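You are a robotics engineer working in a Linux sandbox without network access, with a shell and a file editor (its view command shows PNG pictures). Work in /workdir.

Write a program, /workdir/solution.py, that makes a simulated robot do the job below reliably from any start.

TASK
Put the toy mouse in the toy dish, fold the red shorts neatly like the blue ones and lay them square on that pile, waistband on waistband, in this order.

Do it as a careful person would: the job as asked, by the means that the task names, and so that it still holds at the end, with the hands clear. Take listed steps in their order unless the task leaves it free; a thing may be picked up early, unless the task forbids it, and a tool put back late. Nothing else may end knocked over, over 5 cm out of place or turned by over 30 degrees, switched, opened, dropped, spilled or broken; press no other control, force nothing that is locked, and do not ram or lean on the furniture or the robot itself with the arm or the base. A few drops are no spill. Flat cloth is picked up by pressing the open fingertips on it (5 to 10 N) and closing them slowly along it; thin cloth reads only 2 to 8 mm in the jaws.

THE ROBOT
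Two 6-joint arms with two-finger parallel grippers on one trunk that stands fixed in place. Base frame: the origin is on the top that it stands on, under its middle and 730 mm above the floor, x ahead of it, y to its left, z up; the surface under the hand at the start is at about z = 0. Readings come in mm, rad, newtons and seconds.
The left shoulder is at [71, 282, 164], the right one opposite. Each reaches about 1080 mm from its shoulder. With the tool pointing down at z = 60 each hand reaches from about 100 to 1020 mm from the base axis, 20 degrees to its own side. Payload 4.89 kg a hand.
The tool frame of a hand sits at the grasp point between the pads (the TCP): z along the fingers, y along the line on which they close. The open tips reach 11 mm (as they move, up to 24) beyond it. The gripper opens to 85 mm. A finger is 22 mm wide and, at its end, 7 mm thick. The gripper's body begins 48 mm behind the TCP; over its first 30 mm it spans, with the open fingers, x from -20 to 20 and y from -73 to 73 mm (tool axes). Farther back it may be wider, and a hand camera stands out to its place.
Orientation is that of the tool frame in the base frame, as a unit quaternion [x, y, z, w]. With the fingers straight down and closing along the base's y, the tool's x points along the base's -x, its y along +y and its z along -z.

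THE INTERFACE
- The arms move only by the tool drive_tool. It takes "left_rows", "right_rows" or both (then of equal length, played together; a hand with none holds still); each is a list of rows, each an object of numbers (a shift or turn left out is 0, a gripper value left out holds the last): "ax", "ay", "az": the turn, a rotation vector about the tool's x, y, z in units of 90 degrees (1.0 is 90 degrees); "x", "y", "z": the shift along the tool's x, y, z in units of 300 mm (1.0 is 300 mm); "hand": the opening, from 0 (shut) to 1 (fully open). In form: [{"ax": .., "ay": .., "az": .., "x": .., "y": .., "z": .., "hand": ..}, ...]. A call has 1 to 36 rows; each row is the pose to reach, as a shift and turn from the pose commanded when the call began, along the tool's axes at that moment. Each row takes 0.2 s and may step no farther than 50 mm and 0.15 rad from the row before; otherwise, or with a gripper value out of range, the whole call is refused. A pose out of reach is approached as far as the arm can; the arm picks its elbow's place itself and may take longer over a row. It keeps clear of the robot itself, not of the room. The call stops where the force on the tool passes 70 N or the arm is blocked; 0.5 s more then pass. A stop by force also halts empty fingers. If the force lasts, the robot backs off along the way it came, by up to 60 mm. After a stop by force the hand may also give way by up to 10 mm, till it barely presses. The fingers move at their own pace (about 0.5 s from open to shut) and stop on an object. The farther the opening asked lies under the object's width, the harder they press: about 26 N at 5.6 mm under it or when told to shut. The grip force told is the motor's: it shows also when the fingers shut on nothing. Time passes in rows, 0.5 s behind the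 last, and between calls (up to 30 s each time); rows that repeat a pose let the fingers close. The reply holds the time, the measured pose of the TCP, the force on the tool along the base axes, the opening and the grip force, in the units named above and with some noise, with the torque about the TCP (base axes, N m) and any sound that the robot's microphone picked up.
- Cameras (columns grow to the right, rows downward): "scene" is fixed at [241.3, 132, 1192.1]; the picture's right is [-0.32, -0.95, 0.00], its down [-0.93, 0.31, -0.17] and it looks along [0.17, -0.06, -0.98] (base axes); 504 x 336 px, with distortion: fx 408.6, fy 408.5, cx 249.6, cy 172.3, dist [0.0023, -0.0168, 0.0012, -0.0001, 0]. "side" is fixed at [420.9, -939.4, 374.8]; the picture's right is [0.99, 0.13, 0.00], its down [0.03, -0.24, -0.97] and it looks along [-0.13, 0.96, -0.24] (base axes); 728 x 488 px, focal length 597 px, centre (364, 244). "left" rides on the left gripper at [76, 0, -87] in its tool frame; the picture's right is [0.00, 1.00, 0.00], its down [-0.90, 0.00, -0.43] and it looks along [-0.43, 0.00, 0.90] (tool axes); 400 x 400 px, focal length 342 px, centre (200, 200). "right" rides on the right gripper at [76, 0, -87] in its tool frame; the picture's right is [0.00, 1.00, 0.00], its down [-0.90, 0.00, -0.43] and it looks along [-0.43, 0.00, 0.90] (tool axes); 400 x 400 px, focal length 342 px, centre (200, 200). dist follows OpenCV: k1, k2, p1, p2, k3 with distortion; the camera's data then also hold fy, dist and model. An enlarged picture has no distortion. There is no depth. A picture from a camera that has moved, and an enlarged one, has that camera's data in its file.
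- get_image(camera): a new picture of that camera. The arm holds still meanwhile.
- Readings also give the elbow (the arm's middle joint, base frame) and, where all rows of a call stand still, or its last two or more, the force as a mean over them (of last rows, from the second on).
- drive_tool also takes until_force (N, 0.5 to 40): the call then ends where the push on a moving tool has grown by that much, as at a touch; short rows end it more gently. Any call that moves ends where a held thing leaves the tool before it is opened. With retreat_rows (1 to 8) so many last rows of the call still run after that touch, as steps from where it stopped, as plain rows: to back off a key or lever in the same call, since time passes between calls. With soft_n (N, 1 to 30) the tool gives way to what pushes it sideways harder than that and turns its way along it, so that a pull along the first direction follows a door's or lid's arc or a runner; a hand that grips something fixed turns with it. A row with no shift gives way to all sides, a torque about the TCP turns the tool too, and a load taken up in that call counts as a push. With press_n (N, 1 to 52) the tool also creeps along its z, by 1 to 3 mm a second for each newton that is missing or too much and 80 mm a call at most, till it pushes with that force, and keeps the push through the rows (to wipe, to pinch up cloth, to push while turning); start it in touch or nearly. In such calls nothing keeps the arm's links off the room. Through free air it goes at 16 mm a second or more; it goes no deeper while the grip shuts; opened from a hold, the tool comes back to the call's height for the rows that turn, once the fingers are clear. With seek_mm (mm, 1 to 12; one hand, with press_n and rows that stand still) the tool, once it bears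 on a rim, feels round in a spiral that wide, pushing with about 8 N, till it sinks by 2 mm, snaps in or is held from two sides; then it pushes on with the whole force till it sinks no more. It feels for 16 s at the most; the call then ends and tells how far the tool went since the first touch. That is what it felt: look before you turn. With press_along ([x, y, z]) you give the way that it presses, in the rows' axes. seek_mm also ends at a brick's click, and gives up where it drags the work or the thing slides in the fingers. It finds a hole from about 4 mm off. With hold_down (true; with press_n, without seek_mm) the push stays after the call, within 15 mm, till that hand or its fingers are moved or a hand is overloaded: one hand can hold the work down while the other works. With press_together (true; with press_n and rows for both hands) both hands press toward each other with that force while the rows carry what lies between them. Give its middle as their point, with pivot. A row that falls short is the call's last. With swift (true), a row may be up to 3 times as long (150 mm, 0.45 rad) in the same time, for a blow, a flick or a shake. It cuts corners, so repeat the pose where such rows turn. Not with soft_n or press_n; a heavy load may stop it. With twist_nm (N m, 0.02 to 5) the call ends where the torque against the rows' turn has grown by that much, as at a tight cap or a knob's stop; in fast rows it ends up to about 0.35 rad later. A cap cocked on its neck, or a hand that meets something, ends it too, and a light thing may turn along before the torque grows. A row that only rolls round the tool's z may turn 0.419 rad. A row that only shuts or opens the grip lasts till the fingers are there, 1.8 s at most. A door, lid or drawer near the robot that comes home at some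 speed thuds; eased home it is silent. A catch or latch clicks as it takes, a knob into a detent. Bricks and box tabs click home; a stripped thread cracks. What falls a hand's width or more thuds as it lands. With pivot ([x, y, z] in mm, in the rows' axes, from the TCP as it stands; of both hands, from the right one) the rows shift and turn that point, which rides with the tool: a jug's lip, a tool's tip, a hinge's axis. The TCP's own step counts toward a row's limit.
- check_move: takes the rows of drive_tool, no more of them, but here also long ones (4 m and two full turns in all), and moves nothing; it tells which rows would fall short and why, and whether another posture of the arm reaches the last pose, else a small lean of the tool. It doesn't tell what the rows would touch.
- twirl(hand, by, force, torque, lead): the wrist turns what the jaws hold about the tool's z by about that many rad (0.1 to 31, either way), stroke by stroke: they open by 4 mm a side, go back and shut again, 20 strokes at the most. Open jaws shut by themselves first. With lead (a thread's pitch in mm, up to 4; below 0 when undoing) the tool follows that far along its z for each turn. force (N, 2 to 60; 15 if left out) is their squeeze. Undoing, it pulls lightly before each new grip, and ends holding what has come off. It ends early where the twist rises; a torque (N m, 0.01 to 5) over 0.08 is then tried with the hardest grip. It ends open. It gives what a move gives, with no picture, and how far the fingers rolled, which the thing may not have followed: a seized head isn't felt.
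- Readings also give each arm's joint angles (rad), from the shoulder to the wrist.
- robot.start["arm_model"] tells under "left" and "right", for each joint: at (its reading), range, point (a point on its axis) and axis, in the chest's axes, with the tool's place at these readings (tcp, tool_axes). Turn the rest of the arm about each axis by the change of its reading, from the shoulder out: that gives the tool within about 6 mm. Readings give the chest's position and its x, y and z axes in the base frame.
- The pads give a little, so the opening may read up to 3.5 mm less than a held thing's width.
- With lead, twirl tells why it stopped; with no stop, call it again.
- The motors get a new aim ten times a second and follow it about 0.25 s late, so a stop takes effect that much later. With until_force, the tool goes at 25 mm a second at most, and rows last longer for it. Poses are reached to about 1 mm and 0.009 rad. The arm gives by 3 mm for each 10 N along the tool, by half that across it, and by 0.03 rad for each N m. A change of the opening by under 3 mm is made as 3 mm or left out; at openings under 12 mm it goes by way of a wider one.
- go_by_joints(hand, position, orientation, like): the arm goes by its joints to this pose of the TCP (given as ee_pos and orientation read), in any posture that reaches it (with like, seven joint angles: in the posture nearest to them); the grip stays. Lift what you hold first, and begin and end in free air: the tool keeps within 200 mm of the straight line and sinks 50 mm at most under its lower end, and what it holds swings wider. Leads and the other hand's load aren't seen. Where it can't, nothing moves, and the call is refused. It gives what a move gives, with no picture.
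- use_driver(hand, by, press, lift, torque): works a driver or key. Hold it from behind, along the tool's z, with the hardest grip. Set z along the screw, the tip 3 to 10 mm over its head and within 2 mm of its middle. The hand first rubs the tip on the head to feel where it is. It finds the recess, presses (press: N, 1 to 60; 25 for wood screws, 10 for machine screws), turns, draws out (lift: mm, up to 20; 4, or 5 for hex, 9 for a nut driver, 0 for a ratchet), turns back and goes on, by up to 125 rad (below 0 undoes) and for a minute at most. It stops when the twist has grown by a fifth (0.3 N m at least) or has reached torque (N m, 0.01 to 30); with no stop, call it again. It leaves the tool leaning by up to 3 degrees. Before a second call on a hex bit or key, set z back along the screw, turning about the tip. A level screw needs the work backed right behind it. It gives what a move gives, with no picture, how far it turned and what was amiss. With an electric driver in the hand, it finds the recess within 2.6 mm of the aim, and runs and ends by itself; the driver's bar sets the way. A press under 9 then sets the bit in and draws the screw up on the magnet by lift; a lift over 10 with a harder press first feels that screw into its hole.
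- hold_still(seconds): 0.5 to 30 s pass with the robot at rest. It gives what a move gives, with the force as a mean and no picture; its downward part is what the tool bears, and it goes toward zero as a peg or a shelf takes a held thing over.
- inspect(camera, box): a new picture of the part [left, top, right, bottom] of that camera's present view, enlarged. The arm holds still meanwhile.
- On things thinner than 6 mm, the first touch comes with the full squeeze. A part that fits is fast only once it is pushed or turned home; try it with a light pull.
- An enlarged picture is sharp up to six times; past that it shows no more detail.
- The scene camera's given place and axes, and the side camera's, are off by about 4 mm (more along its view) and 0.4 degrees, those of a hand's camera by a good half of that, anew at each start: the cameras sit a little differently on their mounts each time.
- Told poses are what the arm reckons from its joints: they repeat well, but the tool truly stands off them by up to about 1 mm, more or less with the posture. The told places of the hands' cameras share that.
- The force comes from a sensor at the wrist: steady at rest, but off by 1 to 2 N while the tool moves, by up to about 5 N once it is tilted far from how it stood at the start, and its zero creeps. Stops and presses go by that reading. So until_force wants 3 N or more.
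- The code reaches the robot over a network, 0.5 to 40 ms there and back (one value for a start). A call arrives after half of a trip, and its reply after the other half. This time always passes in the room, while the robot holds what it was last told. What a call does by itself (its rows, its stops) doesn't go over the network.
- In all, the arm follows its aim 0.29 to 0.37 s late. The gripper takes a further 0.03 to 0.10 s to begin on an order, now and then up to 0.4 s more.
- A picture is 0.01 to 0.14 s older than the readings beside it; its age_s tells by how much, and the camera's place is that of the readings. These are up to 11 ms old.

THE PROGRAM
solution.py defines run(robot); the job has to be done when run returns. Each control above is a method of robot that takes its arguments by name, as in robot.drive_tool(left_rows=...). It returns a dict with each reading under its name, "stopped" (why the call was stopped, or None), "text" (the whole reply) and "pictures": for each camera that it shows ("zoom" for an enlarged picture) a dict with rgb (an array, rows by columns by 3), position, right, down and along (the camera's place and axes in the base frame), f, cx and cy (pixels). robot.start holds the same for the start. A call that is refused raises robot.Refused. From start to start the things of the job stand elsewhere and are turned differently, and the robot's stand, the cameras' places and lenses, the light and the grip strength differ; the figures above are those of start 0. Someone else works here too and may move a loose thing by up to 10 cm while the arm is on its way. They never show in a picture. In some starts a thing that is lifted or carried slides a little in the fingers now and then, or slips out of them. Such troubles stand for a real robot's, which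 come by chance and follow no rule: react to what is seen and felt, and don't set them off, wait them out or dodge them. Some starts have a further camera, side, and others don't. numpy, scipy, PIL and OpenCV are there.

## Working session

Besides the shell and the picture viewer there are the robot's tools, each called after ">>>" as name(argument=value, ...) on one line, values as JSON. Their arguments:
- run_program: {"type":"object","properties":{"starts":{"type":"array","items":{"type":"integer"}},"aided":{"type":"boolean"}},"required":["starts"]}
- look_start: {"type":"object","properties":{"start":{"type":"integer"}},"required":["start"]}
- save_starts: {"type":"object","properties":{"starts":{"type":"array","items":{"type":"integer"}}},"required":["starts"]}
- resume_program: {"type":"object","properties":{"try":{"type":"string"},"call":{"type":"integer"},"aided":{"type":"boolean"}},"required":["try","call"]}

Start 0 reads:
time_s: 0.0
left_ee_pos: [461.9, 318.1, 356.4]
left_orientation: [0.0, 1.0, 0.0, 0.0]
left_ft_force: [0.0, 0.0, 0.0]
left_moment: [0.0, 0.0, 0.0]
left_opening: 85.1
left_grasp_force: 0.1
left_joint angles: [-0.08, -0.236, 0.0, 1.752, 1.517, 1.571, -0.08]
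left_elbow: [-38.1, 405.0, 576.8]
right_ee_pos: [555.4, -81.6, 361.6]
right_orientation: [0.0, 1.0, 0.0, 0.0]
right_ft_force: [0.0, 0.0, 0.0]
right_moment: [0.0, 0.0, 0.0]
right_opening: 85.1
right_grasp_force: 0.1
right_joint angles: [0.374, 0.222, 0.0, 1.285, 1.506, 1.571, 0.374]
right_elbow: [144.0, -378.8, 578.9]
chest position: [-0.0, -0.1, 164.0]
chest axes: [[1.0, 0.0, 0.0], [0.0, 1.0, 0.0], [0.0, 0.0, 1.0]]
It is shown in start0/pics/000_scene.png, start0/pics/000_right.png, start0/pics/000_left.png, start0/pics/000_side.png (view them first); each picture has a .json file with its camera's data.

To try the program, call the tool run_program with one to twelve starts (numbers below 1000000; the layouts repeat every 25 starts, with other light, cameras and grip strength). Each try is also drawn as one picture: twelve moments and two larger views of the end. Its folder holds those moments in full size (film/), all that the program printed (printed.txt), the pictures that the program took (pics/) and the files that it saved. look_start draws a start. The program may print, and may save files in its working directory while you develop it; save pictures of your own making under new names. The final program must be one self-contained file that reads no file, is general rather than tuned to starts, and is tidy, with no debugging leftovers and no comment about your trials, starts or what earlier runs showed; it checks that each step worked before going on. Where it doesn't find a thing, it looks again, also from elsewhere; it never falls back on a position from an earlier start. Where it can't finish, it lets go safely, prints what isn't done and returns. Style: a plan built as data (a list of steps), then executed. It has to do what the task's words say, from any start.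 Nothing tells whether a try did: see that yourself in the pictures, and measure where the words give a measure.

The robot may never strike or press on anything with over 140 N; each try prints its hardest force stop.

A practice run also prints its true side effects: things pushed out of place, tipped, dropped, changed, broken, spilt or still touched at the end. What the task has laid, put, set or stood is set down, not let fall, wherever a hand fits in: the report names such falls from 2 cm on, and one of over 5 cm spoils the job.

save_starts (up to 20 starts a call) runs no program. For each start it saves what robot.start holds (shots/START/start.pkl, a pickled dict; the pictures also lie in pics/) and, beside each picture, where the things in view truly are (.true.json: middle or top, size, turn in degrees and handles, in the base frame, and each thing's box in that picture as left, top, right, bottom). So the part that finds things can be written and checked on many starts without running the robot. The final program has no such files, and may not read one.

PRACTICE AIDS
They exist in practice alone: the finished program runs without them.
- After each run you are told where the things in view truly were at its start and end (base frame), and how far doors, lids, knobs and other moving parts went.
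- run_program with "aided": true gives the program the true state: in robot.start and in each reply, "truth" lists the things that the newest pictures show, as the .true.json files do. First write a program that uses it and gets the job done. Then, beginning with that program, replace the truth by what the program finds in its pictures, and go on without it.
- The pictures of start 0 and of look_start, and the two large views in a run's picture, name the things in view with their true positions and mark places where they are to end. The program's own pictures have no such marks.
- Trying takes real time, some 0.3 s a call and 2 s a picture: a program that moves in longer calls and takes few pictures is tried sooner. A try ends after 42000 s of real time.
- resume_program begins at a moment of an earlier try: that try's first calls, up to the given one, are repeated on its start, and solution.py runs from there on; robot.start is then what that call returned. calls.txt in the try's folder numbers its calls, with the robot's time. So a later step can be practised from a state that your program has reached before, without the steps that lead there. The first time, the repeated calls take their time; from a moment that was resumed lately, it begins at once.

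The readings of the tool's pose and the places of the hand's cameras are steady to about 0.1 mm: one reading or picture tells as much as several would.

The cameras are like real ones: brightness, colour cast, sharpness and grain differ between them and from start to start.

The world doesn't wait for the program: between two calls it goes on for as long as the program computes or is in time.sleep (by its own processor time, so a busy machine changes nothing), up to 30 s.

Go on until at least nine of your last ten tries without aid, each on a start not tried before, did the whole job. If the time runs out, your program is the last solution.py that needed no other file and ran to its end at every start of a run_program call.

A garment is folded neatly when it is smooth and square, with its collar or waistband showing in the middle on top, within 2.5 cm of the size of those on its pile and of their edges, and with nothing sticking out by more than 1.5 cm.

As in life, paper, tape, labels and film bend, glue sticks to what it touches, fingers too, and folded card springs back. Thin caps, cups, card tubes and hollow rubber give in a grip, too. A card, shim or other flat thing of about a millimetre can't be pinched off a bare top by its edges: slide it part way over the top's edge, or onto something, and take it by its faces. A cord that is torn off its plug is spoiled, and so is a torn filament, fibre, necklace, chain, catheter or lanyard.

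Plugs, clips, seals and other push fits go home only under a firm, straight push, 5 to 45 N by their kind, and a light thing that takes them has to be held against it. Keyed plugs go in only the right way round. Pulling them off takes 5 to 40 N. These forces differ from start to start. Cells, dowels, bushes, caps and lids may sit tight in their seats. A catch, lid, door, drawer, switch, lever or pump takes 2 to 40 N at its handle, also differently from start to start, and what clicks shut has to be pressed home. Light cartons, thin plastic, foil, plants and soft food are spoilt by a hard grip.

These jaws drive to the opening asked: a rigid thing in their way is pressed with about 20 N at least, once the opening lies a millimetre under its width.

```bash
cd /workdir; ls -laR . | head -60; cat start0/pics/*.json; nproc; free -g; python3 -V; pip list 2>/dev/null
```

```text
.:
total 16
drwxr-xr-x  4 agent agent 4096 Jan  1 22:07 .
drwxr-xr-x 22 root  root  4096 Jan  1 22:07 ..
drwxr-xr-x  2 agent agent 4096 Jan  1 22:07 pics
drwxr-xr-x  3 agent agent 4096 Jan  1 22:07 start0

./pics:
total 8
drwxr-xr-x 2 agent agent 4096 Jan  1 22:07 .
drwxr-xr-x 4 agent agent 4096 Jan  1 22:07 ..

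./start0:
total 12
drwxr-xr-x 3 agent agent 4096 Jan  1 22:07 .
drwxr-xr-x 4 agent agent 4096 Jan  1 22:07 ..
drwxr-xr-x 2 agent agent 4096 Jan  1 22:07 pics

./start0/pics:
total 1236
drwxr-xr-x 2 agent agent   4096 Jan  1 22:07 .
drwxr-xr-x 3 agent agent   4096 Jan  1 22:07 ..
-rw-r--r-- 1 agent agent    194 Jan  1  1970 000_left.json
-rw-r--r-- 1 agent agent 196886 Jan  1  1970 000_left.png
-rw-r--r-- 1 agent agent    192 Jan  1  1970 000_right.json
-rw-r--r-- 1 agent agent 260558 Jan  1  1970 000_right.png
-rw-r--r-- 1 agent agent    275 Jan  1  1970 000_scene.json
-rw-r--r-- 1 agent agent 234909 Jan  1  1970 000_scene.png
-rw-r--r-- 1 agent agent    194 Jan  1  1970 000_side.json
-rw-r--r-- 1 agent agent 540534 Jan  1  1970 000_side.png
{"position": [385.9, 317.6, 444.4], "right": [0.0009, 1.0, -0.0009], "down": [0.9027, -0.0004, 0.4303], "along": [0.4303, -0.0013, -0.9027], "f": 341.8, "cx": 200.0, "cy": 200.0, "age_s": 0.036}{"position": [479.2, -80.9, 447.6], "right": [0.0016, 1.0, -0.0006], "down": [0.903, -0.0011, 0.4296], "along": [0.4296, -0.0013, -0.903], "f": 341.8, "cx": 200.0, "cy": 200.0, "age_s": 0.027}{"position": [241.3, 132.0, 1192.1], "right": [-0.3182, -0.948, 0.0], "down": [-0.9335, 0.3133, -0.1747], "along": [0.1656, -0.0556, -0.9846], "f": 408.6, "cx": 249.6, "cy": 172.3, "fy": 408.5, "dist": [0.0023, -0.0168, 0.0012, -0.0001, 0], "model": "radial", "age_s": 0.085}{"position": [420.9, -939.4, 374.8], "right": [0.991, 0.1337, 0.0], "down": [0.0322, -0.2383, -0.9707], "along": [-0.1298, 0.9619, -0.2404], "f": 597.0, "cx": 364.0, "cy": 244.0, "age_s": 0.051}2
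               total        used        free      shared  buff/cache   available
Mem:               3           0           3           0           0           3
Swap:              0           0           0
Python 3.13.15
```

View /workdir/start0/pics/000_scene.png

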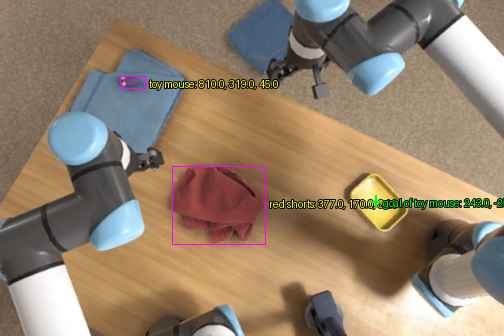

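View /workdir/start0/pics/000_right.png

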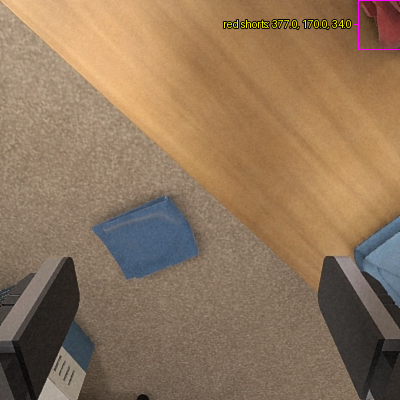

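View /workdir/start0/pics/000_left.png

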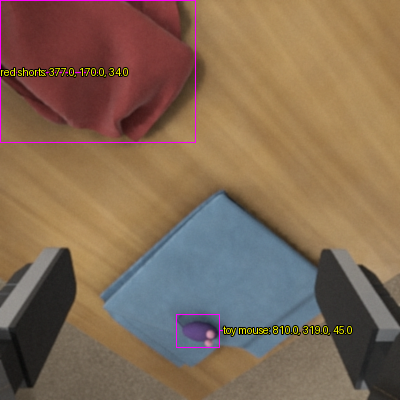

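View /workdir/start0/pics/000_side.png

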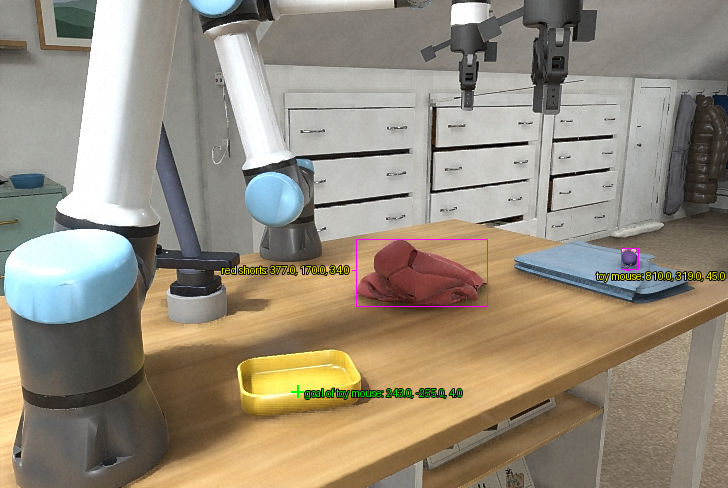

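>>> save_starts(starts=[0,1,2,3,4,5,6,7,8,9,10,11])

```text
shots/0: start.pkl, pics/000_scene.true.json, pics/000_right.true.json, pics/000_left.true.json, pics/000_side.true.json
shots/1: start.pkl, pics/000_scene.true.json, pics/000_right.true.json, pics/000_left.true.json, pics/000_side.true.json
shots/2: start.pkl, pics/000_scene.true.json, pics/000_right.true.json, pics/000_left.true.json, pics/000_side.true.json
shots/3: start.pkl, pics/000_scene.true.json, pics/000_right.true.json, pics/000_left.true.json, pics/000_side.true.json
shots/4: start.pkl, pics/000_scene.true.json, pics/000_right.true.json, pics/000_left.true.json, pics/000_side.true.json
shots/5: start.pkl, pics/000_scene.true.json, pics/000_right.true.json, pics/000_left.true.json, pics/000_side.true.json
shots/6: start.pkl, pics/000_scene.true.json, pics/000_right.true.json, pics/000_left.true.json, pics/000_side.true.json
shots/7: start.pkl, pics/000_scene.true.json, pics/000_right.true.json, pics/000_left.true.json, pics/000_side.true.json
shots/8: start.pkl, pics/000_scene.true.json, pics/000_right.true.json, pics/000_left.true.json, pics/000_side.true.json
shots/9: start.pkl, pics/000_scene.true.json, pics/000_right.true.json, pics/000_left.true.json, pics/000_side.true.json
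shots/10: start.pkl, pics/000_scene.true.json, pics/000_right.true.json, pics/000_left.true.json, pics/000_side.true.json
shots/11: start.pkl, pics/000_scene.true.json, pics/000_right.true.json, pics/000_left.true.json, pics/000_side.true.json
```

```bash
cd /workdir; ls -R shots | head -40; for f in shots/0/pics/*.true.json; do echo $f; cat $f; echo; done; python3 -c "
import pickle
d=pickle.load(open('shots/0/start.pkl','rb'))
for k,v in d.items():
    if k=='pictures':
        for c,p in v.items(): print(c,{a:(b if a!='rgb' else b.shape) for a,b in p.items()})
    else: print(k,v)
"; python3 -c "
import cv2,scipy,numpy,PIL;print(cv2.__version__,scipy.__version__,numpy.__version__)"; python3 -c "import matplotlib"; python3 -c "import skimage"; python3 -c "import torch"; python3 -c "import numba"; which gcc g++ cc
```

```text
shots:
0
1
10
11
2
3
4
5
6
7
8
9

shots/0:
pics
start.pkl

shots/0/pics:
000_left.json
000_left.png
000_left.true.json
000_right.json
000_right.png
000_right.true.json
000_scene.json
000_scene.png
000_scene.true.json
000_side.json
000_side.png
000_side.true.json

shots/1:
pics
start.pkl

shots/1/pics:
000_left.json
000_left.png
000_left.true.json
shots/0/pics/000_left.true.json
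{"time_s": 0.0, "things": [{"name": "toy mouse", "centre": [810.0, 319.0, 45.0], "size": [66.0, 30.0, 26.0], "yaw": 82.0, "tilt": 0, "foot_top_z": [32.0, 58.0], "box": [176, 314, 219, 347]}, {"name": "toy dish", "top": [243.0, -255.0, 4.0], "size": [142.0, 102.0], "yaw": 23.0}, {"name": "red shorts", "centre": [377.0, 170.0, 34.0], "corners": [[420.0, 312.0, 3.0], [260.0, 146.0, 1.0], [378.0, 51.0, 34.0], [516.0, 236.0, 2.0]], "top_z": 115.0, "own_corners": [[398.0, 128.0, 1.0], [492.0, 218.0, 1.0], [425.0, 297.0, 5.0], [295.0, 224.0, 2.0]], "lies_open": 0.18, "neck": [422.0, 234.0, 1.0], "box": [0, 0, 195, 142]}]}
shots/0/pics/000_right.true.json
{"time_s": 0.0, "things": [{"name": "toy mouse", "centre": [810.0, 319.0, 45.0], "size": [66.0, 30.0, 26.0], "yaw": 82.0, "tilt": 0, "foot_top_z": [32.0, 58.0]}, {"name": "toy dish", "top": [243.0, -255.0, 4.0], "size": [142.0, 102.0], "yaw": 23.0}, {"name": "red shorts", "centre": [377.0, 170.0, 34.0], "corners": [[420.0, 312.0, 3.0], [260.0, 146.0, 1.0], [378.0, 51.0, 34.0], [516.0, 236.0, 2.0]], "top_z": 115.0, "own_corners": [[398.0, 128.0, 1.0], [492.0, 218.0, 1.0], [425.0, 297.0, 5.0], [295.0, 224.0, 2.0]], "lies_open": 0.18, "neck": [422.0, 234.0, 1.0], "box": [358, 0, 400, 49]}]}
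shots/0/pics/000_scene.true.json
{"time_s": 0.0, "things": [{"name": "toy mouse", "centre": [810.0, 319.0, 45.0], "size": [66.0, 30.0, 26.0], "yaw": 82.0, "tilt": 0, "foot_top_z": [32.0, 58.0], "box": [120, 76, 145, 88]}, {"name": "toy dish", "top": [243.0, -255.0, 4.0], "size": [142.0, 102.0], "yaw": 23.0}, {"name": "red shorts", "centre": [377.0, 170.0, 34.0], "corners": [[420.0, 312.0, 3.0], [260.0, 146.0, 1.0], [378.0, 51.0, 34.0], [516.0, 236.0, 2.0]], "top_z": 115.0, "own_corners": [[398.0, 128.0, 1.0], [492.0, 218.0, 1.0], [425.0, 297.0, 5.0], [295.0, 224.0, 2.0]], "lies_open": 0.18, "neck": [422.0, 234.0, 1.0], "box": [172, 166, 265, 244]}]}
shots/0/pics/000_side.true.json
{"time_s": 0.0, "things": [{"name": "toy mouse", "centre": [810.0, 319.0, 45.0], "size": [66.0, 30.0, 26.0], "yaw": 82.0, "tilt": 0, "foot_top_z": [32.0, 58.0], "box": [621, 248, 638, 269]}, {"name": "toy dish", "top": [243.0, -255.0, 4.0], "size": [142.0, 102.0], "yaw": 23.0}, {"name": "red shorts", "centre": [377.0, 170.0, 34.0], "corners": [[420.0, 312.0, 3.0], [260.0, 146.0, 1.0], [378.0, 51.0, 34.0], [516.0, 236.0, 2.0]], "top_z": 115.0, "own_corners": [[398.0, 128.0, 1.0], [492.0, 218.0, 1.0], [425.0, 297.0, 5.0], [295.0, 224.0, 2.0]], "lies_open": 0.18, "neck": [422.0, 234.0, 1.0], "box": [356, 239, 487, 306]}]}
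stopped None
text time_s: 0.0
left_ee_pos: [461.9, 318.1, 356.4]
left_orientation: [0.0, 1.0, 0.0, 0.0]
left_ft_force: [0.0, 0.0, 0.0]
left_moment: [0.0, 0.0, 0.0]
left_opening: 85.1
left_grasp_force: 0.1
left_joint angles: [-0.08, -0.236, 0.0, 1.752, 1.517, 1.571, -0.08]
left_elbow: [-38.1, 405.0, 576.8]
right_ee_pos: [555.4, -81.6, 361.6]
right_orientation: [0.0, 1.0, 0.0, 0.0]
right_ft_force: [0.0, 0.0, 0.0]
right_moment: [0.0, 0.0, 0.0]
right_opening: 85.1
right_grasp_force: 0.1
right_joint angles: [0.374, 0.222, 0.0, 1.285, 1.506, 1.571, 0.374]
right_elbow: [144.0, -378.8, 578.9]
chest position: [-0.0, -0.1, 164.0]
chest axes: [[1.0, 0.0, 0.0], [0.0, 1.0, 0.0], [0.0, 0.0, 1.0]]
time_s 0.0
left_ee_pos [461.9, 318.1, 356.4]
left_orientation [0.0, 1.0, 0.0, 0.0]
left_ft_force [0.0, 0.0, 0.0]
left_moment [0.0, 0.0, 0.0]
left_opening 85.1
left_grasp_force 0.1
left_joint angles [-0.08, -0.236, 0.0, 1.752, 1.517, 1.571, -0.08]
left_elbow [-38.1, 405.0, 576.8]
right_ee_pos [555.4, -81.6, 361.6]
right_orientation [0.0, 1.0, 0.0, 0.0]
right_ft_force [0.0, 0.0, 0.0]
right_moment [0.0, 0.0, 0.0]
right_opening 85.1
right_grasp_force 0.1
right_joint angles [0.374, 0.222, 0.0, 1.285, 1.506, 1.571, 0.374]
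right_elbow [144.0, -378.8, 578.9]
chest position [-0.0, -0.1, 164.0]
chest axes [[1.0, 0.0, 0.0], [0.0, 1.0, 0.0], [0.0, 0.0, 1.0]]
scene {'position': array([ 241.3,  132. , 1192.1]), 'right': array([-0.3182, -0.948 ,  0.    ]), 'down': array([-0.9335,  0.3133, -0.1747]), 'along': array([ 0.1656, -0.0556, -0.9846]), 'f': 408.6, 'cx': 249.6, 'cy': 172.3, 'fy': 408.5, 'dist': array([ 0.0023, -0.0168,  0.0012, -0.0001,  0.    ]), 'model': 'radial', 'age_s': 0.085, 'rgb': (336, 504, 3)}
right {'position': array([479.2, -80.9, 447.6]), 'right': array([ 1.6e-03,  1.0e+00, -6.0e-04]), 'down': array([ 0.903 , -0.0011,  0.4296]), 'along': array([ 0.4296, -0.0013, -0.903 ]), 'f': 341.8, 'cx': 200.0, 'cy': 200.0, 'age_s': 0.027, 'rgb': (400, 400, 3)}
left {'position': array([385.9, 317.6, 444.4]), 'right': array([ 9.e-04,  1.e+00, -9.e-04]), 'down': array([ 9.027e-01, -4.000e-04,  4.303e-01]), 'along': array([ 0.4303, -0.0013, -0.9027]), 'f': 341.8, 'cx': 200.0, 'cy': 200.0, 'age_s': 0.036, 'rgb': (400, 400, 3)}
side {'position': array([ 420.9, -939.4,  374.8]), 'right': array([0.991 , 0.1337, 0.    ]), 'down': array([ 0.0322, -0.2383, -0.9707]), 'along': array([-0.1298,  0.9619, -0.2404]), 'f': 597.0, 'cx': 364.0, 'cy': 244.0, 'age_s': 0.051, 'rgb': (488, 728, 3)}
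arm_model {'left': {'at': [-0.08063, -0.23562, 0.0, 1.75214, 1.51704, 1.57062, -0.07994], 'range': [[-2.96706, 2.96706], [-1.65806, 1.95477], [0.0, 0.0], [0.03491, 2.86234], [-1.15192, 4.76475], [-2.96706, 2.96706], [-3.05433, 3.05433]], 'point': [[60.0, 420.0, 0.0], [71.1, 282.4, 0.0], [71.1, 282.4, 0.0], [-38.3, 405.0, 413.3], [351.8, 436.6, 434.5], [362.1, 310.0, 434.5], [461.8, 318.0, 334.6]], 'axis': [[0.0, 0.0, -1.0], [-0.0806, 0.9968, 0.0], [0.0, 0.0, 0.0], [-0.0806, 0.9968, 0.0], [0.0806, -0.9968, 0.0], [0.9968, 0.0806, 0.0004], [-0.0005, 0.0002, 1.0]], 'slides': [False, False, False, False, False, False, False], 'tcp': [461.9, 318.0, 192.5], 'tool_axes': [[-1.0, -0.0008, -0.0004], [-0.0008, 1.0, -0.0002], [0.0005, -0.0002, -1.0]]}, 'right': {'at': [0.37385, 0.22148, 0.0, 1.28526, 1.50657, 1.57062, 0.37402], 'range': [[-2.96706, 2.96706], [-1.65806, 1.95477], [0.0, 0.0], [0.03491, 2.86234], [-1.15192, 4.76475], [-2.96706, 2.96706], [-3.05433, 3.05433]], 'point': [[60.0, -420.0, 0.0], [9.6, -291.5, 0.0], [9.6, -291.5, 0.0], [144.4, -379.4, 414.6], [508.6, -236.5, 439.7], [462.2, -118.3, 439.7], [555.2, -81.7, 339.7]], 'axis': [[0.0, 0.0, 1.0], [-0.3653, 0.9309, 0.0], [0.0, 0.0, 0.0], [-0.3653, 0.9309, 0.0], [0.3653, -0.9309, 0.0], [-0.9309, -0.3653, 0.0002], [-0.0003, 0.0001, -1.0]], 'slides': [False, False, False, False, False, False, False], 'tcp': [555.2, -81.7, 197.6], 'tool_axes': [[-1.0, 0.0001, 0.0003], [0.0001, 1.0, 0.0001], [-0.0003, 0.0001, -1.0]]}}
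4.12.0 1.16.1 2.3.5Traceback (most recent call last):
  File "<string>", line 1, in <module>
    import matplotlib
ModuleNotFoundError: No module named 'matplotlib'
Traceback (most recent call last):
  File "<string>", line 1, in <module>
    import skimage
ModuleNotFoundError: No module named 'skimage'
Traceback (most recent call last):
  File "<string>", line 1, in <module>
    import torch
ModuleNotFoundError: No module named 'torch'
Traceback (most recent call last):
  File "<string>", line 1, in <module>
    import numba
ModuleNotFoundError: No module named 'numba'
which: no gcc in (/usr/local/sbin:/usr/local/bin:/usr/sbin:/usr/bin:/sbin:/bin)
which: no g++ in (/usr/local/sbin:/usr/local/bin:/usr/sbin:/usr/bin:/sbin:/bin)
which: no cc in (/usr/local/sbin:/usr/local/bin:/usr/sbin:/usr/bin:/sbin:/bin)
```

>>> save_starts(starts=[12,13,14,15,16,17,18,19,20,21,22,23,24])

```text
shots/12: start.pkl, pics/000_scene.true.json, pics/000_right.true.json, pics/000_left.true.json, pics/000_side.true.json
shots/13: start.pkl, pics/000_scene.true.json, pics/000_right.true.json, pics/000_left.true.json, pics/000_side.true.json
shots/14: start.pkl, pics/000_scene.true.json, pics/000_right.true.json, pics/000_left.true.json, pics/000_side.true.json
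shots/15: start.pkl, pics/000_scene.true.json, pics/000_right.true.json, pics/000_left.true.json, pics/000_side.true.json
shots/16: start.pkl, pics/000_scene.true.json, pics/000_right.true.json, pics/000_left.true.json, pics/000_side.true.json
shots/17: start.pkl, pics/000_scene.true.json, pics/000_right.true.json, pics/000_left.true.json, pics/000_side.true.json
shots/18: start.pkl, pics/000_scene.true.json, pics/000_right.true.json, pics/000_left.true.json, pics/000_side.true.json
shots/19: start.pkl, pics/000_scene.true.json, pics/000_right.true.json, pics/000_left.true.json, pics/000_side.true.json
shots/20: start.pkl, pics/000_scene.true.json, pics/000_right.true.json, pics/000_left.true.json, pics/000_side.true.json
shots/21: start.pkl, pics/000_scene.true.json, pics/000_right.true.json, pics/000_left.true.json, pics/000_side.true.json
shots/22: start.pkl, pics/000_scene.true.json, pics/000_right.true.json, pics/000_left.true.json, pics/000_side.true.json
shots/23: start.pkl, pics/000_scene.true.json, pics/000_right.true.json, pics/000_left.true.json, pics/000_side.true.json
shots/24: start.pkl, pics/000_scene.true.json, pics/000_right.true.json, pics/000_left.true.json, pics/000_side.true.json
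```

```bash
cd /workdir; mkdir -p dev v; cat > dev/mont.py <<'E'
import cv2, numpy as np
def mont(ims, cols, labels=None, size=None):
    if size: ims=[cv2.resize(i,size,interpolation=cv2.INTER_AREA if i.shape[1]>size[0] else cv2.INTER_CUBIC) for i in ims]
    h=max(i.shape[0] for i in ims); w=max(i.shape[1] for i in ims)
    rows=(len(ims)+cols-1)//cols
    M=np.zeros((rows*h,cols*w,3),np.uint8)
    for k,i in enumerate(ims):
        i=i.copy()
        if i.ndim==2: i=cv2.cvtColor(i,cv2.COLOR_GRAY2BGR)
        if labels: 
            cv2.putText(i,str(labels[k]),(4,16),0,0.55,(0,0,0),3);cv2.putText(i,str(labels[k]),(4,16),0,0.55,(255,255,255),1)
        M[k//cols*h:k//cols*h+i.shape[0],k%cols*w:k%cols*w+i.shape[1]]=i
    return M
E
python3 -c "
import sys;sys.path.insert(0,'dev')
from mont import *
import pickle
for n,r in enumerate([range(0,12),range(12,25)]):
    ims=[pickle.load(open(f'shots/{s}/start.pkl','rb'))['scene']['rgb'][...,::-1] if 'scene' in pickle.load(open(f'shots/{s}/start.pkl','rb')) else pickle.load(open(f'shots/{s}/start.pkl','rb'))['pictures']['scene']['rgb'][...,::-1] for s in r]
    cv2.imwrite(f'v/m{n}.png',mont(ims,3 if n==0 else 4,list(r)))
"
```

```text
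(no output)
```

View /workdir/v/m0.png

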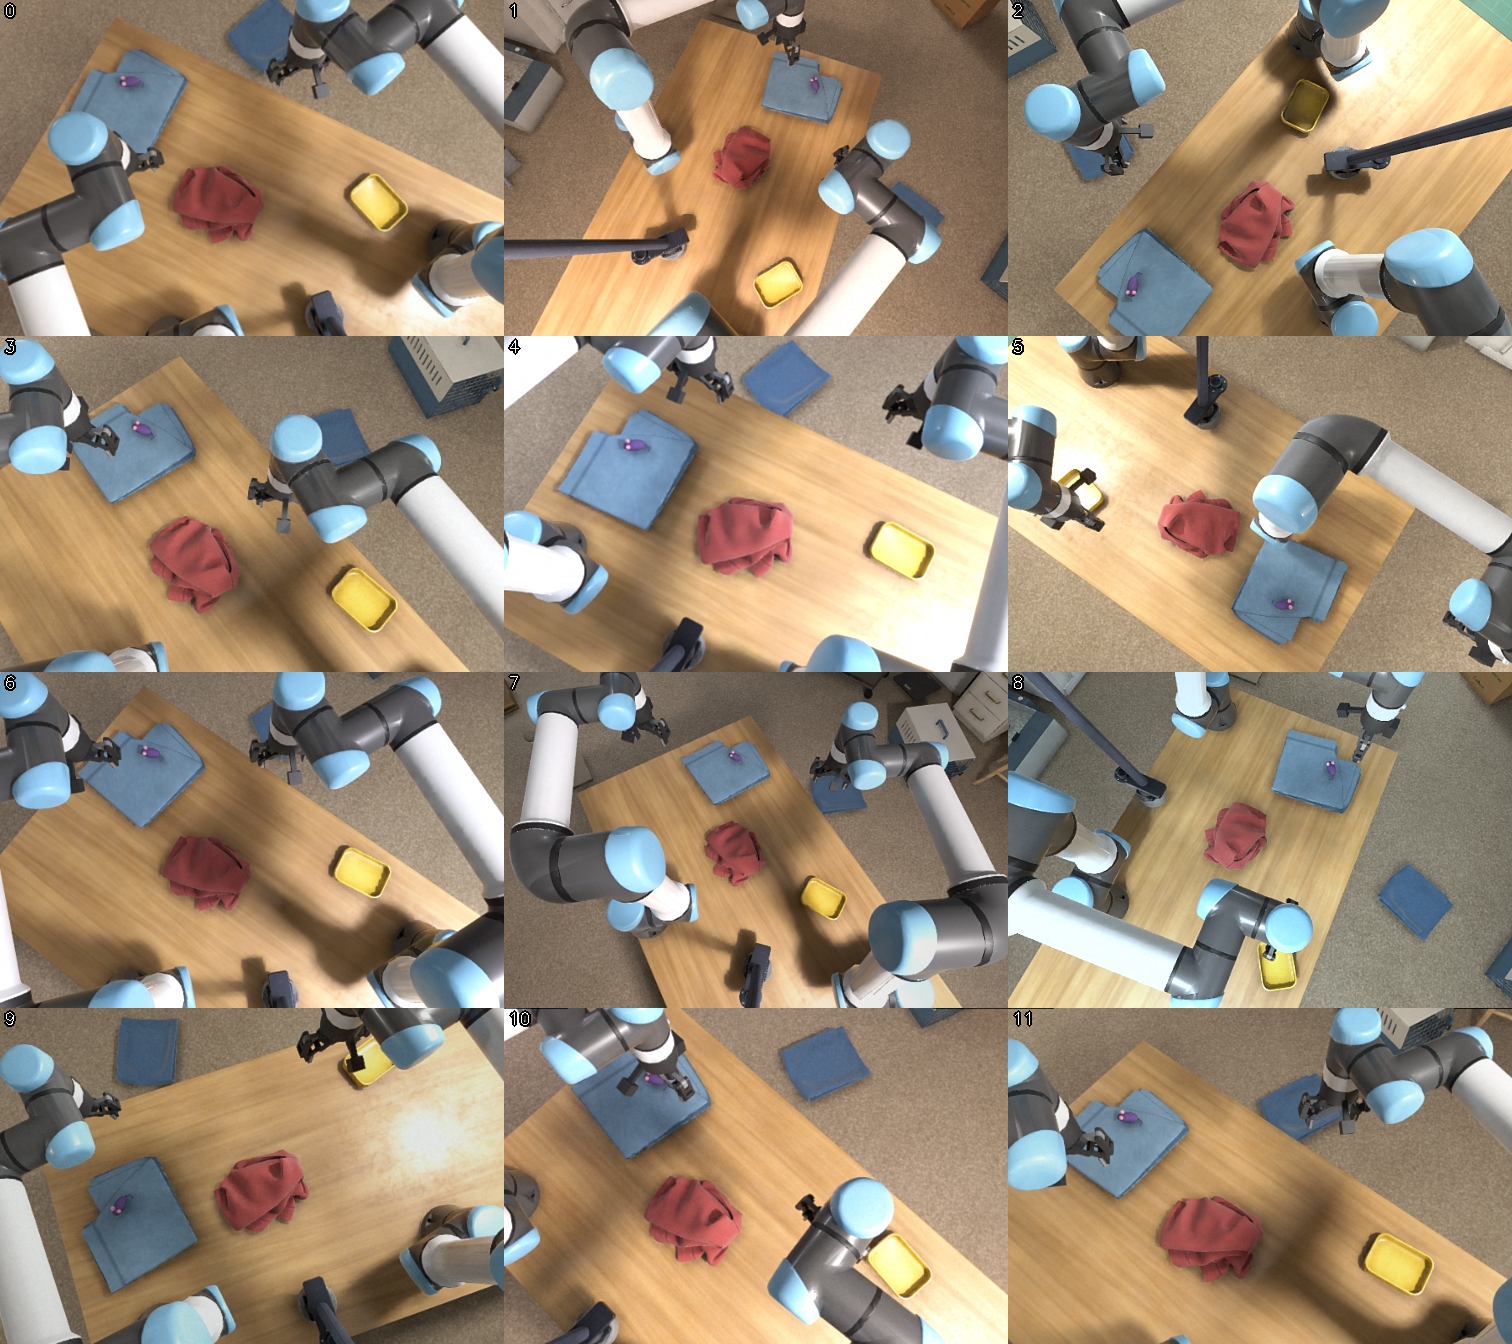

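View /workdir/v/m1.png

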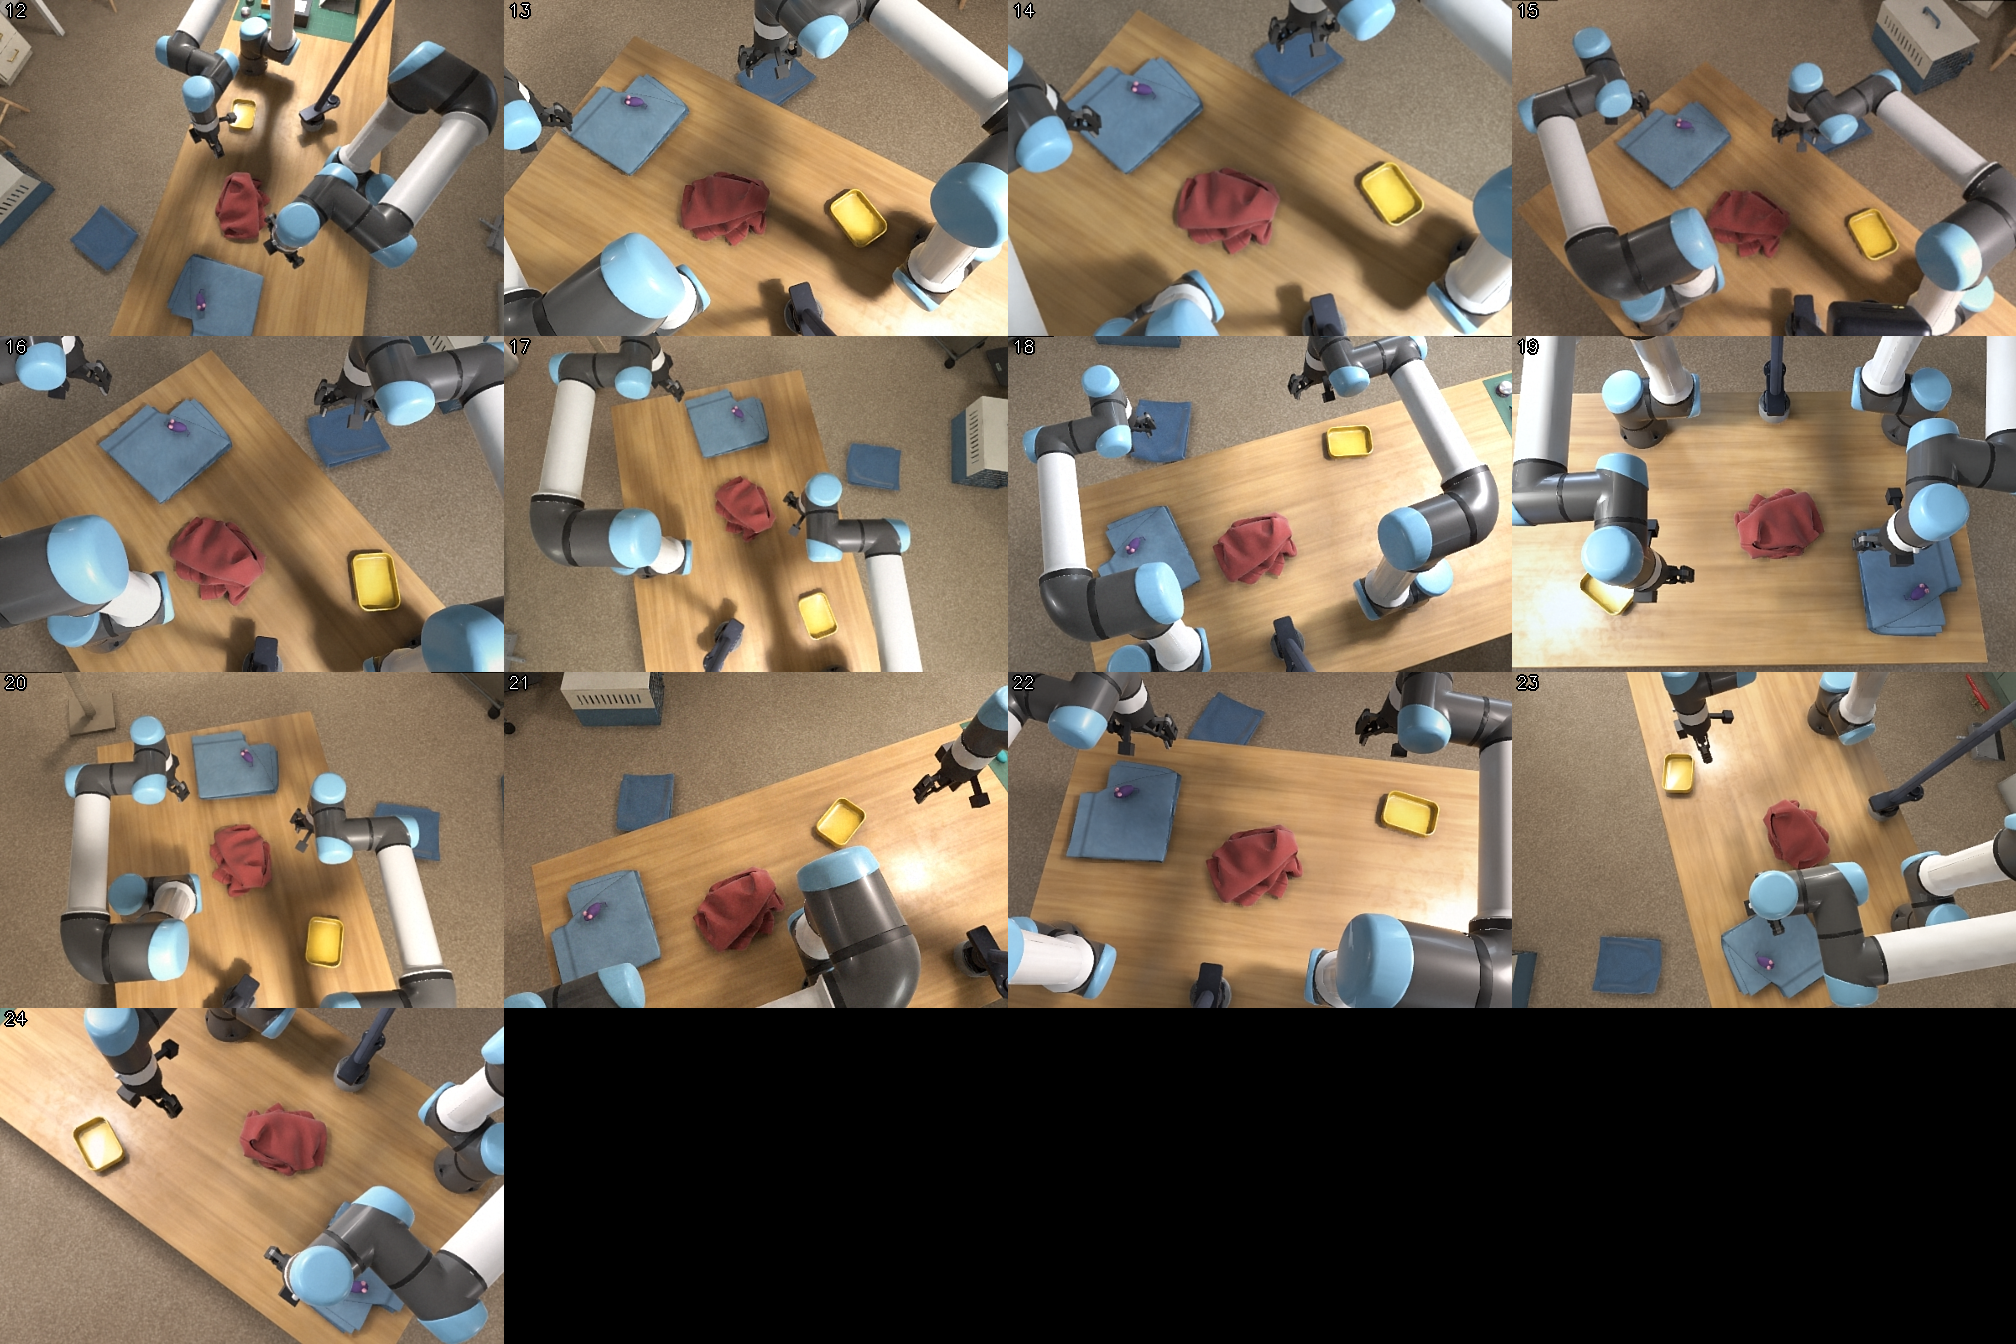

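```bash
cd /workdir; python3 -c "
import json,pickle,numpy as np
for s in range(25):
    t=json.load(open(f'shots/{s}/pics/000_scene.true.json'))
    d=pickle.load(open(f'shots/{s}/start.pkl','rb'))
    print(s,[k for k in d if isinstance(d[k],dict) and 'rgb' in d[k]], np.round(d['scene']['position']),d['scene']['f'],d['scene']['rgb'].shape, 'L',d['left_ee_pos'],'R',d['right_ee_pos'], d['arm_model']['left']['point'][0], d['chest position'])
    for o in t['things']:
        o.pop('box',None);o.pop('corners',None)
        print('    ',o.pop('name'),*[f'{k}={v}' for k,v in o.items()])
" | sed 's/\.0\b//g'
```

```text
Traceback (most recent call last):
  File "<string>", line 6, in <module>
    print(s,[k for k in d if isinstance(d[k],dict) and 'rgb' in d[k]], np.round(d['scene']['position']),d['scene']['f'],d['scene']['rgb'].shape, 'L',d['left_ee_pos'],'R',d['right_ee_pos'], d['arm_model']['left']['point'][0], d['chest position'])
                                                                                ~^^^^^^^^^
KeyError: 'scene'
```

```bash
cd /workdir; python3 -c "
import json,pickle,numpy as np
for s in range(25):
    t=json.load(open(f'shots/{s}/pics/000_scene.true.json'))
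    d=pickle.load(open(f'shots/{s}/start.pkl','rb'));P=d['pictures']
    print(s,list(P)[3:], np.round(P['scene']['position']),P['scene']['f'], 'L',d['left_ee_pos'],'R',d['right_ee_pos'], d['arm_model']['left']['point'][0], d['chest position'][2])
    for o in t['things']:
        o.pop('box',None);o.pop('corners',None)
        for k in ['size','tilt','foot_top_z']: o.pop(k,None)
        print('    ',o.pop('name'),*[f'{k}={v}' for k,v in o.items()],end='')
    print()
" | sed 's/\.0\b//g; s/, /,/g'
```

```text
0 ['side'] [ 241.  132. 1192.] 408.6 L [461.9,318.1,356.4] R [555.4,-81.6,361.6] [60,420,0] 164
     toy mouse centre=[810,319,45] yaw=82     toy dish top=[243,-255,4] yaw=23     red shorts centre=[377,170,34] top_z=115 own_corners=[[398,128,1],[492,218,1],[425,297,5],[295,224,2]] lies_open=0.18 neck=[422,234,1]
1 ['side'] [ 229. -194. 1131.] 308.5 L [602.9,396,278.7] R [555.3,-81.8,324.3] [60,420,0] 163.7
     toy mouse centre=[751,363,45] yaw=87     toy dish top=[285,-269,4] yaw=5     red shorts centre=[343,192,34] top_z=115 own_corners=[[355,147,1],[466,216,1],[416,307,5],[273,261,2]] lies_open=0.18 neck=[400,245,1]     folded blue shorts centre=[719,388,24] yaw=-37     folded blue shorts centre=[716,370,8] yaw=-40
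2 ['side'] [ 285.  100. 1168.] 372.5 L [449.2,453.1,307.6] R [558.4,-54.7,357.7] [60,420,0] 163.9
     toy mouse centre=[659,310,45] yaw=81     toy dish top=[103,-188,4] yaw=58     red shorts centre=[276,151,34] top_z=115 own_corners=[[299,111,1],[388,206,1],[316,281,5],[191,199,2]] lies_open=0.18 neck=[317,217,1]     folded blue shorts centre=[630,338,24] yaw=-43     folded blue shorts centre=[627,316,8] yaw=-45
3 ['side'] [ 145.   59. 1131.] 424.5 L [539.4,438.6,318.3] R [474.2,19.2,280.6] [60,420,0] 164
     toy mouse centre=[753,433,45] yaw=77     toy dish top=[334,-218,4] yaw=53     red shorts centre=[375,217,34] top_z=115 own_corners=[[393,174,1],[493,257,1],[431,341,5],[296,276,2]] lies_open=0.18 neck=[424,277,1]     folded blue shorts centre=[725,463,24] yaw=-47     folded blue shorts centre=[719,441,8] yaw=-49     toy dish centre=[334,-218,15] yaw=53
4 ['side'] [ 153. -113. 1102.] 415.3 L [523.7,201.8,283.7] R [617.8,-231,333.8] [60,420,0] 164.1
     toy mouse centre=[399,373,45] yaw=126     toy dish top=[469,-388,4] yaw=86     red shorts centre=[326,-19,34] top_z=115 own_corners=[[372,-13,1],[321,106,1],[223,70,5],[247,-77,2]] lies_open=0.18 neck=[281,46,1]     folded blue shorts centre=[358,372,24] yaw=2     folded blue shorts centre=[372,354,8] yaw=0     toy dish centre=[469,-388,15] yaw=86
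5 ['side'] [ 378.  470. 1269.] 384.5 L [206.4,924,339.6] R [474.4,19.3,327.1] [60,420,0] 164
     toy mouse centre=[387,570,45] yaw=133     toy dish top=[461,-193,4] yaw=77     red shorts centre=[326,190,34] top_z=115 own_corners=[[373,187,1],[344,314,1],[242,297,5],[238,147,2]] lies_open=0.18 neck=[295,262,1]     toy dish centre=[461,-193,15] yaw=77
6 ['side'] [ 237.   54. 1151.] 385.1 L [597.9,333.9,371.4] R [556.4,-77.1,353.4] [60,420,0] 164
     toy mouse centre=[761,269,45] yaw=74     toy dish top=[299,-300,4] yaw=53     red shorts centre=[366,142,34] top_z=115 own_corners=[[390,102,1],[476,200,1],[403,273,5],[279,189,2]] lies_open=0.18 neck=[405,210,1]     folded blue shorts centre=[736,301,24] yaw=-50     folded blue shorts centre=[725,283,8] yaw=-53
7 ['side'] [  56.   32. 1072.] 287.7 L [575.4,505.6,328.6] R [610.1,-81.2,266.5] [60,420,0] 163.9
     toy mouse centre=[779,299,45] yaw=83     toy dish top=[285,-175,4] yaw=74     red shorts centre=[364,177,34] top_z=115 own_corners=[[382,134,1],[481,219,1],[419,302,5],[284,235,2]] lies_open=0.18 neck=[412,238,1]     folded blue shorts centre=[748,327,24] yaw=-41     folded blue shorts centre=[745,306,8] yaw=-43     toy dish centre=[285,-175,15] yaw=74
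8 ['side'] [ 565. -276. 1072.] 309 L [613.9,288.4,327.8] R [608.2,-251,283.2] [60,420,0] 163.9
     toy mouse centre=[566,360,45] yaw=133     toy dish top=[662,-345,4] yaw=123     red shorts centre=[354,-32,34] top_z=115 own_corners=[[396,-51,1],[414,78,1],[312,98,5],[256,-41,2]] lies_open=0.18 neck=[349,46,1]     toy dish centre=[662,-345,15] yaw=123     folded blue shorts centre=[526,355,24] yaw=9     folded blue shorts centre=[536,339,8] yaw=6
9 ['side'] [ 223.  117. 1146.] 398.2 L [585.1,365.6,265.5] R [536.1,-166.4,354.8] [60,420,0] 164
     toy mouse centre=[423,424,45] yaw=136     toy dish top=[600,-395,4] yaw=109     red shorts centre=[337,25,34] top_z=115 own_corners=[[382,12,1],[379,142,1],[275,146,5],[242,0,2]] lies_open=0.18 neck=[320,101,1]     folded blue shorts centre=[383,417,24] yaw=12     folded blue shorts centre=[392,403,8] yaw=9     toy dish centre=[600,-395,15] yaw=109
10 ['side'] [ 345. -203. 1154.] 438.3 L [521.5,207.5,311.6] R [507.1,-240.2,343.9] [60,420,0] 164
     toy mouse centre=[556,373,45] yaw=116     toy dish top=[636,-444,4] yaw=83     red shorts centre=[360,6,34] top_z=115 own_corners=[[406,-4,1],[396,126,1],[292,124,5],[267,-24,2]] lies_open=0.18 neck=[340,82,1]     folded blue shorts centre=[516,379,24] yaw=-8     folded blue shorts centre=[518,361,8] yaw=-10     toy dish centre=[636,-444,15] yaw=83
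11 ['side'] [  40.  104. 1123.] 456.7 L [467.6,392,367.3] R [549.8,-111.3,287.3] [60,420,0] 164
     toy mouse centre=[776,382,45] yaw=81     toy dish top=[282,-266,4] yaw=51     red shorts centre=[406,170,34] top_z=115 own_corners=[[435,134,1],[508,242,1],[425,305,5],[314,204,2]] lies_open=0.18 neck=[436,242,1]     toy dish centre=[282,-266,15] yaw=51     folded blue shorts centre=[747,411,24] yaw=-43     folded blue shorts centre=[744,388,8] yaw=-46
12 ['side'] [ 586.  428. 1104.] 280.9 L [459.4,393.2,318.8] R [474.7,3.4,263] [60,420,0] 164
     toy mouse centre=[760,404,45] yaw=79     toy dish top=[253,-184,4] yaw=52     red shorts centre=[456,170,34] top_z=115 own_corners=[[481,130,1],[566,229,1],[490,301,5],[368,214,2]] lies_open=0.18 neck=[494,238,1]     toy dish centre=[253,-184,15] yaw=52     folded blue shorts centre=[731,434,24] yaw=-45     folded blue shorts centre=[728,410,8] yaw=-47
13 ['side'] [  36.  131. 1115.] 391.9 L [551.1,484.6,281.6] R [557.8,-57.7,318.8] [60,420,0] 163.9
     toy mouse centre=[733,312,45] yaw=75     toy dish top=[205,-232,4] yaw=19     red shorts centre=[334,111,34] top_z=115 own_corners=[[369,80,1],[424,198,1],[332,247,5],[238,131,2]] lies_open=0.18 neck=[353,187,1]     folded blue shorts centre=[707,344,24] yaw=-49     folded blue shorts centre=[697,324,8] yaw=-52
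14 ['side'] [  91.  144. 1102.] 430.6 L [490.1,443.7,270.3] R [592.9,-67.6,285.7] [60,420,0] 164.1
     toy mouse centre=[694,326,45] yaw=69     toy dish top=[276,-254,4] yaw=19     red shorts centre=[323,151,34] top_z=115 own_corners=[[355,117,1],[419,231,1],[331,287,5],[228,178,2]] lies_open=0.18 neck=[347,225,1]     folded blue shorts centre=[671,360,24] yaw=-54     folded blue shorts centre=[660,346,8] yaw=-57
15 ['side'] [-172.  120. 1385.] 456.7 L [519.3,473.6,345.6] R [474.7,4.6,267.6] [60,420,0] 163.9
     toy mouse centre=[671,369,45] yaw=82     toy dish top=[270,-237,4] yaw=22     red shorts centre=[315,138,34] top_z=115 own_corners=[[344,101,1],[418,207,1],[337,272,5],[224,174,2]] lies_open=0.18 neck=[347,209,1]     folded blue shorts centre=[641,397,24] yaw=-42     folded blue shorts centre=[638,375,8] yaw=-44     toy dish centre=[270,-237,15] yaw=22
16 ['side'] [  50.   36. 1122.] 413.9 L [566.4,486.2,304.6] R [550,-110.3,339.6] [60,420,0] 163.9
     toy mouse centre=[631,322,45] yaw=87     toy dish top=[251,-274,4] yaw=11     red shorts centre=[253,138,34] top_z=115 own_corners=[[282,101,1],[357,207,1],[276,273,5],[162,175,2]] lies_open=0.18 neck=[286,210,1]     folded blue shorts centre=[598,348,24] yaw=-37     folded blue shorts centre=[595,329,8] yaw=-40
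17 ['side'] [ 236.   46. 1204.] 306.7 L [560.7,581.7,330.3] R [474.6,13.3,272.4] [60,420,0] 164.2
     toy mouse centre=[748,448,45] yaw=85     toy dish top=[235,-236,4] yaw=53     red shorts centre=[422,197,34] top_z=115 own_corners=[[455,163,1],[518,277,1],[430,333,5],[328,223,2]] lies_open=0.18 neck=[447,271,1]     folded blue shorts centre=[716,475,24] yaw=-38     folded blue shorts centre=[712,455,8] yaw=-41     toy dish centre=[235,-236,15] yaw=53
18 ['side'] [   4.  100. 1447.] 456.7 L [651.6,261.8,286.2] R [617.1,-253.3,340.1] [60,420,0] 163.9
     toy mouse centre=[421,370,45] yaw=137     toy dish top=[570,-410,4] yaw=78     red shorts centre=[310,-9,34] top_z=115 own_corners=[[355,-22,1],[353,108,1],[249,113,5],[215,-33,2]] lies_open=0.18 neck=[294,67,1]     toy dish centre=[570,-410,15] yaw=78     folded blue shorts centre=[381,361,24] yaw=13     folded blue shorts centre=[389,347,8] yaw=10
19 ['side'] [ 674.  -52. 1161.] 398.6 L [521,209.2,328.6] R [582.7,-253,340.2] [60,420,0] 164.1
     toy mouse centre=[594,383,45] yaw=130     toy dish top=[566,-476,4] yaw=53     red shorts centre=[393,-12,34] top_z=115 own_corners=[[439,-16,1],[414,111,1],[311,97,5],[304,-53,2]] lies_open=0.18 neck=[363,60,1]     folded blue shorts centre=[554,379,24] yaw=6     folded blue shorts centre=[565,363,8] yaw=4     toy dish centre=[566,-476,15] yaw=53
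20 ['side'] [ -24.  -74. 1420.] 438.9 L [358.1,481.8,300.9] R [471,60.4,278.9] [60,420,0] 163.9
     toy mouse centre=[717,453,45] yaw=76     toy dish top=[296,-122,4] yaw=25     red shorts centre=[371,241,34] top_z=115 own_corners=[[391,199,1],[487,288,1],[420,368,5],[289,295,2]] lies_open=0.18 neck=[417,304,1]     toy dish centre=[296,-122,15] yaw=25     folded blue shorts centre=[690,484,24] yaw=-48     folded blue shorts centre=[682,463,8] yaw=-50
21 ['side'] [ 113.  614. 1140.] 387 L [207.3,924.3,277.9] R [384.1,60.6,353.3] [60,420,0] 164.1
     toy mouse centre=[503,955,45] yaw=127     toy dish top=[512,166,4] yaw=119     red shorts centre=[368,549,34] top_z=115 own_corners=[[414,542,1],[395,670,1],[292,661,5],[276,512,2]] lies_open=0.18 neck=[342,623,1]     folded blue shorts centre=[462,954,24] yaw=3     folded blue shorts centre=[475,936,8] yaw=0     toy dish centre=[512,166,15] yaw=119
22 ['side'] [  57. -106. 1114.] 409 L [525.7,195.1,309.7] R [576.6,-328,324.4] [60,420,0] 163.9
     toy mouse centre=[512,327,45] yaw=127     toy dish top=[552,-492,4] yaw=78     red shorts centre=[355,-82,34] top_z=115 own_corners=[[402,-78,1],[354,43,1],[255,11,5],[275,-138,2]] lies_open=0.18 neck=[313,-16,1]     folded blue shorts centre=[471,325,24] yaw=3     folded blue shorts centre=[484,307,8] yaw=1     toy dish centre=[552,-492,15] yaw=78
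23 ['side'] [ 544.  250. 1090.] 312.9 L [517.2,218.5,318.2] R [555.7,-262.6,293] [60,420,0] 164.1
     toy mouse centre=[574,375,45] yaw=138     toy dish top=[678,-359,4] yaw=72     red shorts centre=[337,-13,34] top_z=115 own_corners=[[383,-21,1],[365,108,1],[261,100,5],[245,-49,2]] lies_open=0.18 neck=[311,61,1]     toy dish centre=[678,-359,15] yaw=72     folded blue shorts centre=[534,366,24] yaw=15     folded blue shorts centre=[542,350,8] yaw=12
24 ['side'] [ 652.   87. 1121.] 392.2 L [605.9,167.7,321.7] R [484.4,-282.2,332.3] [60,420,0] 164
     toy mouse centre=[526,342,45] yaw=129     toy dish top=[620,-485,4] yaw=66     red shorts centre=[296,-65,34] top_z=115 own_corners=[[342,-63,1],[298,59,1],[198,30,5],[213,-119,2]] lies_open=0.18 neck=[255,2,1]     folded blue shorts centre=[485,340,24] yaw=5     folded blue shorts centre=[498,323,8] yaw=2     toy dish centre=[620,-485,15] yaw=66
```

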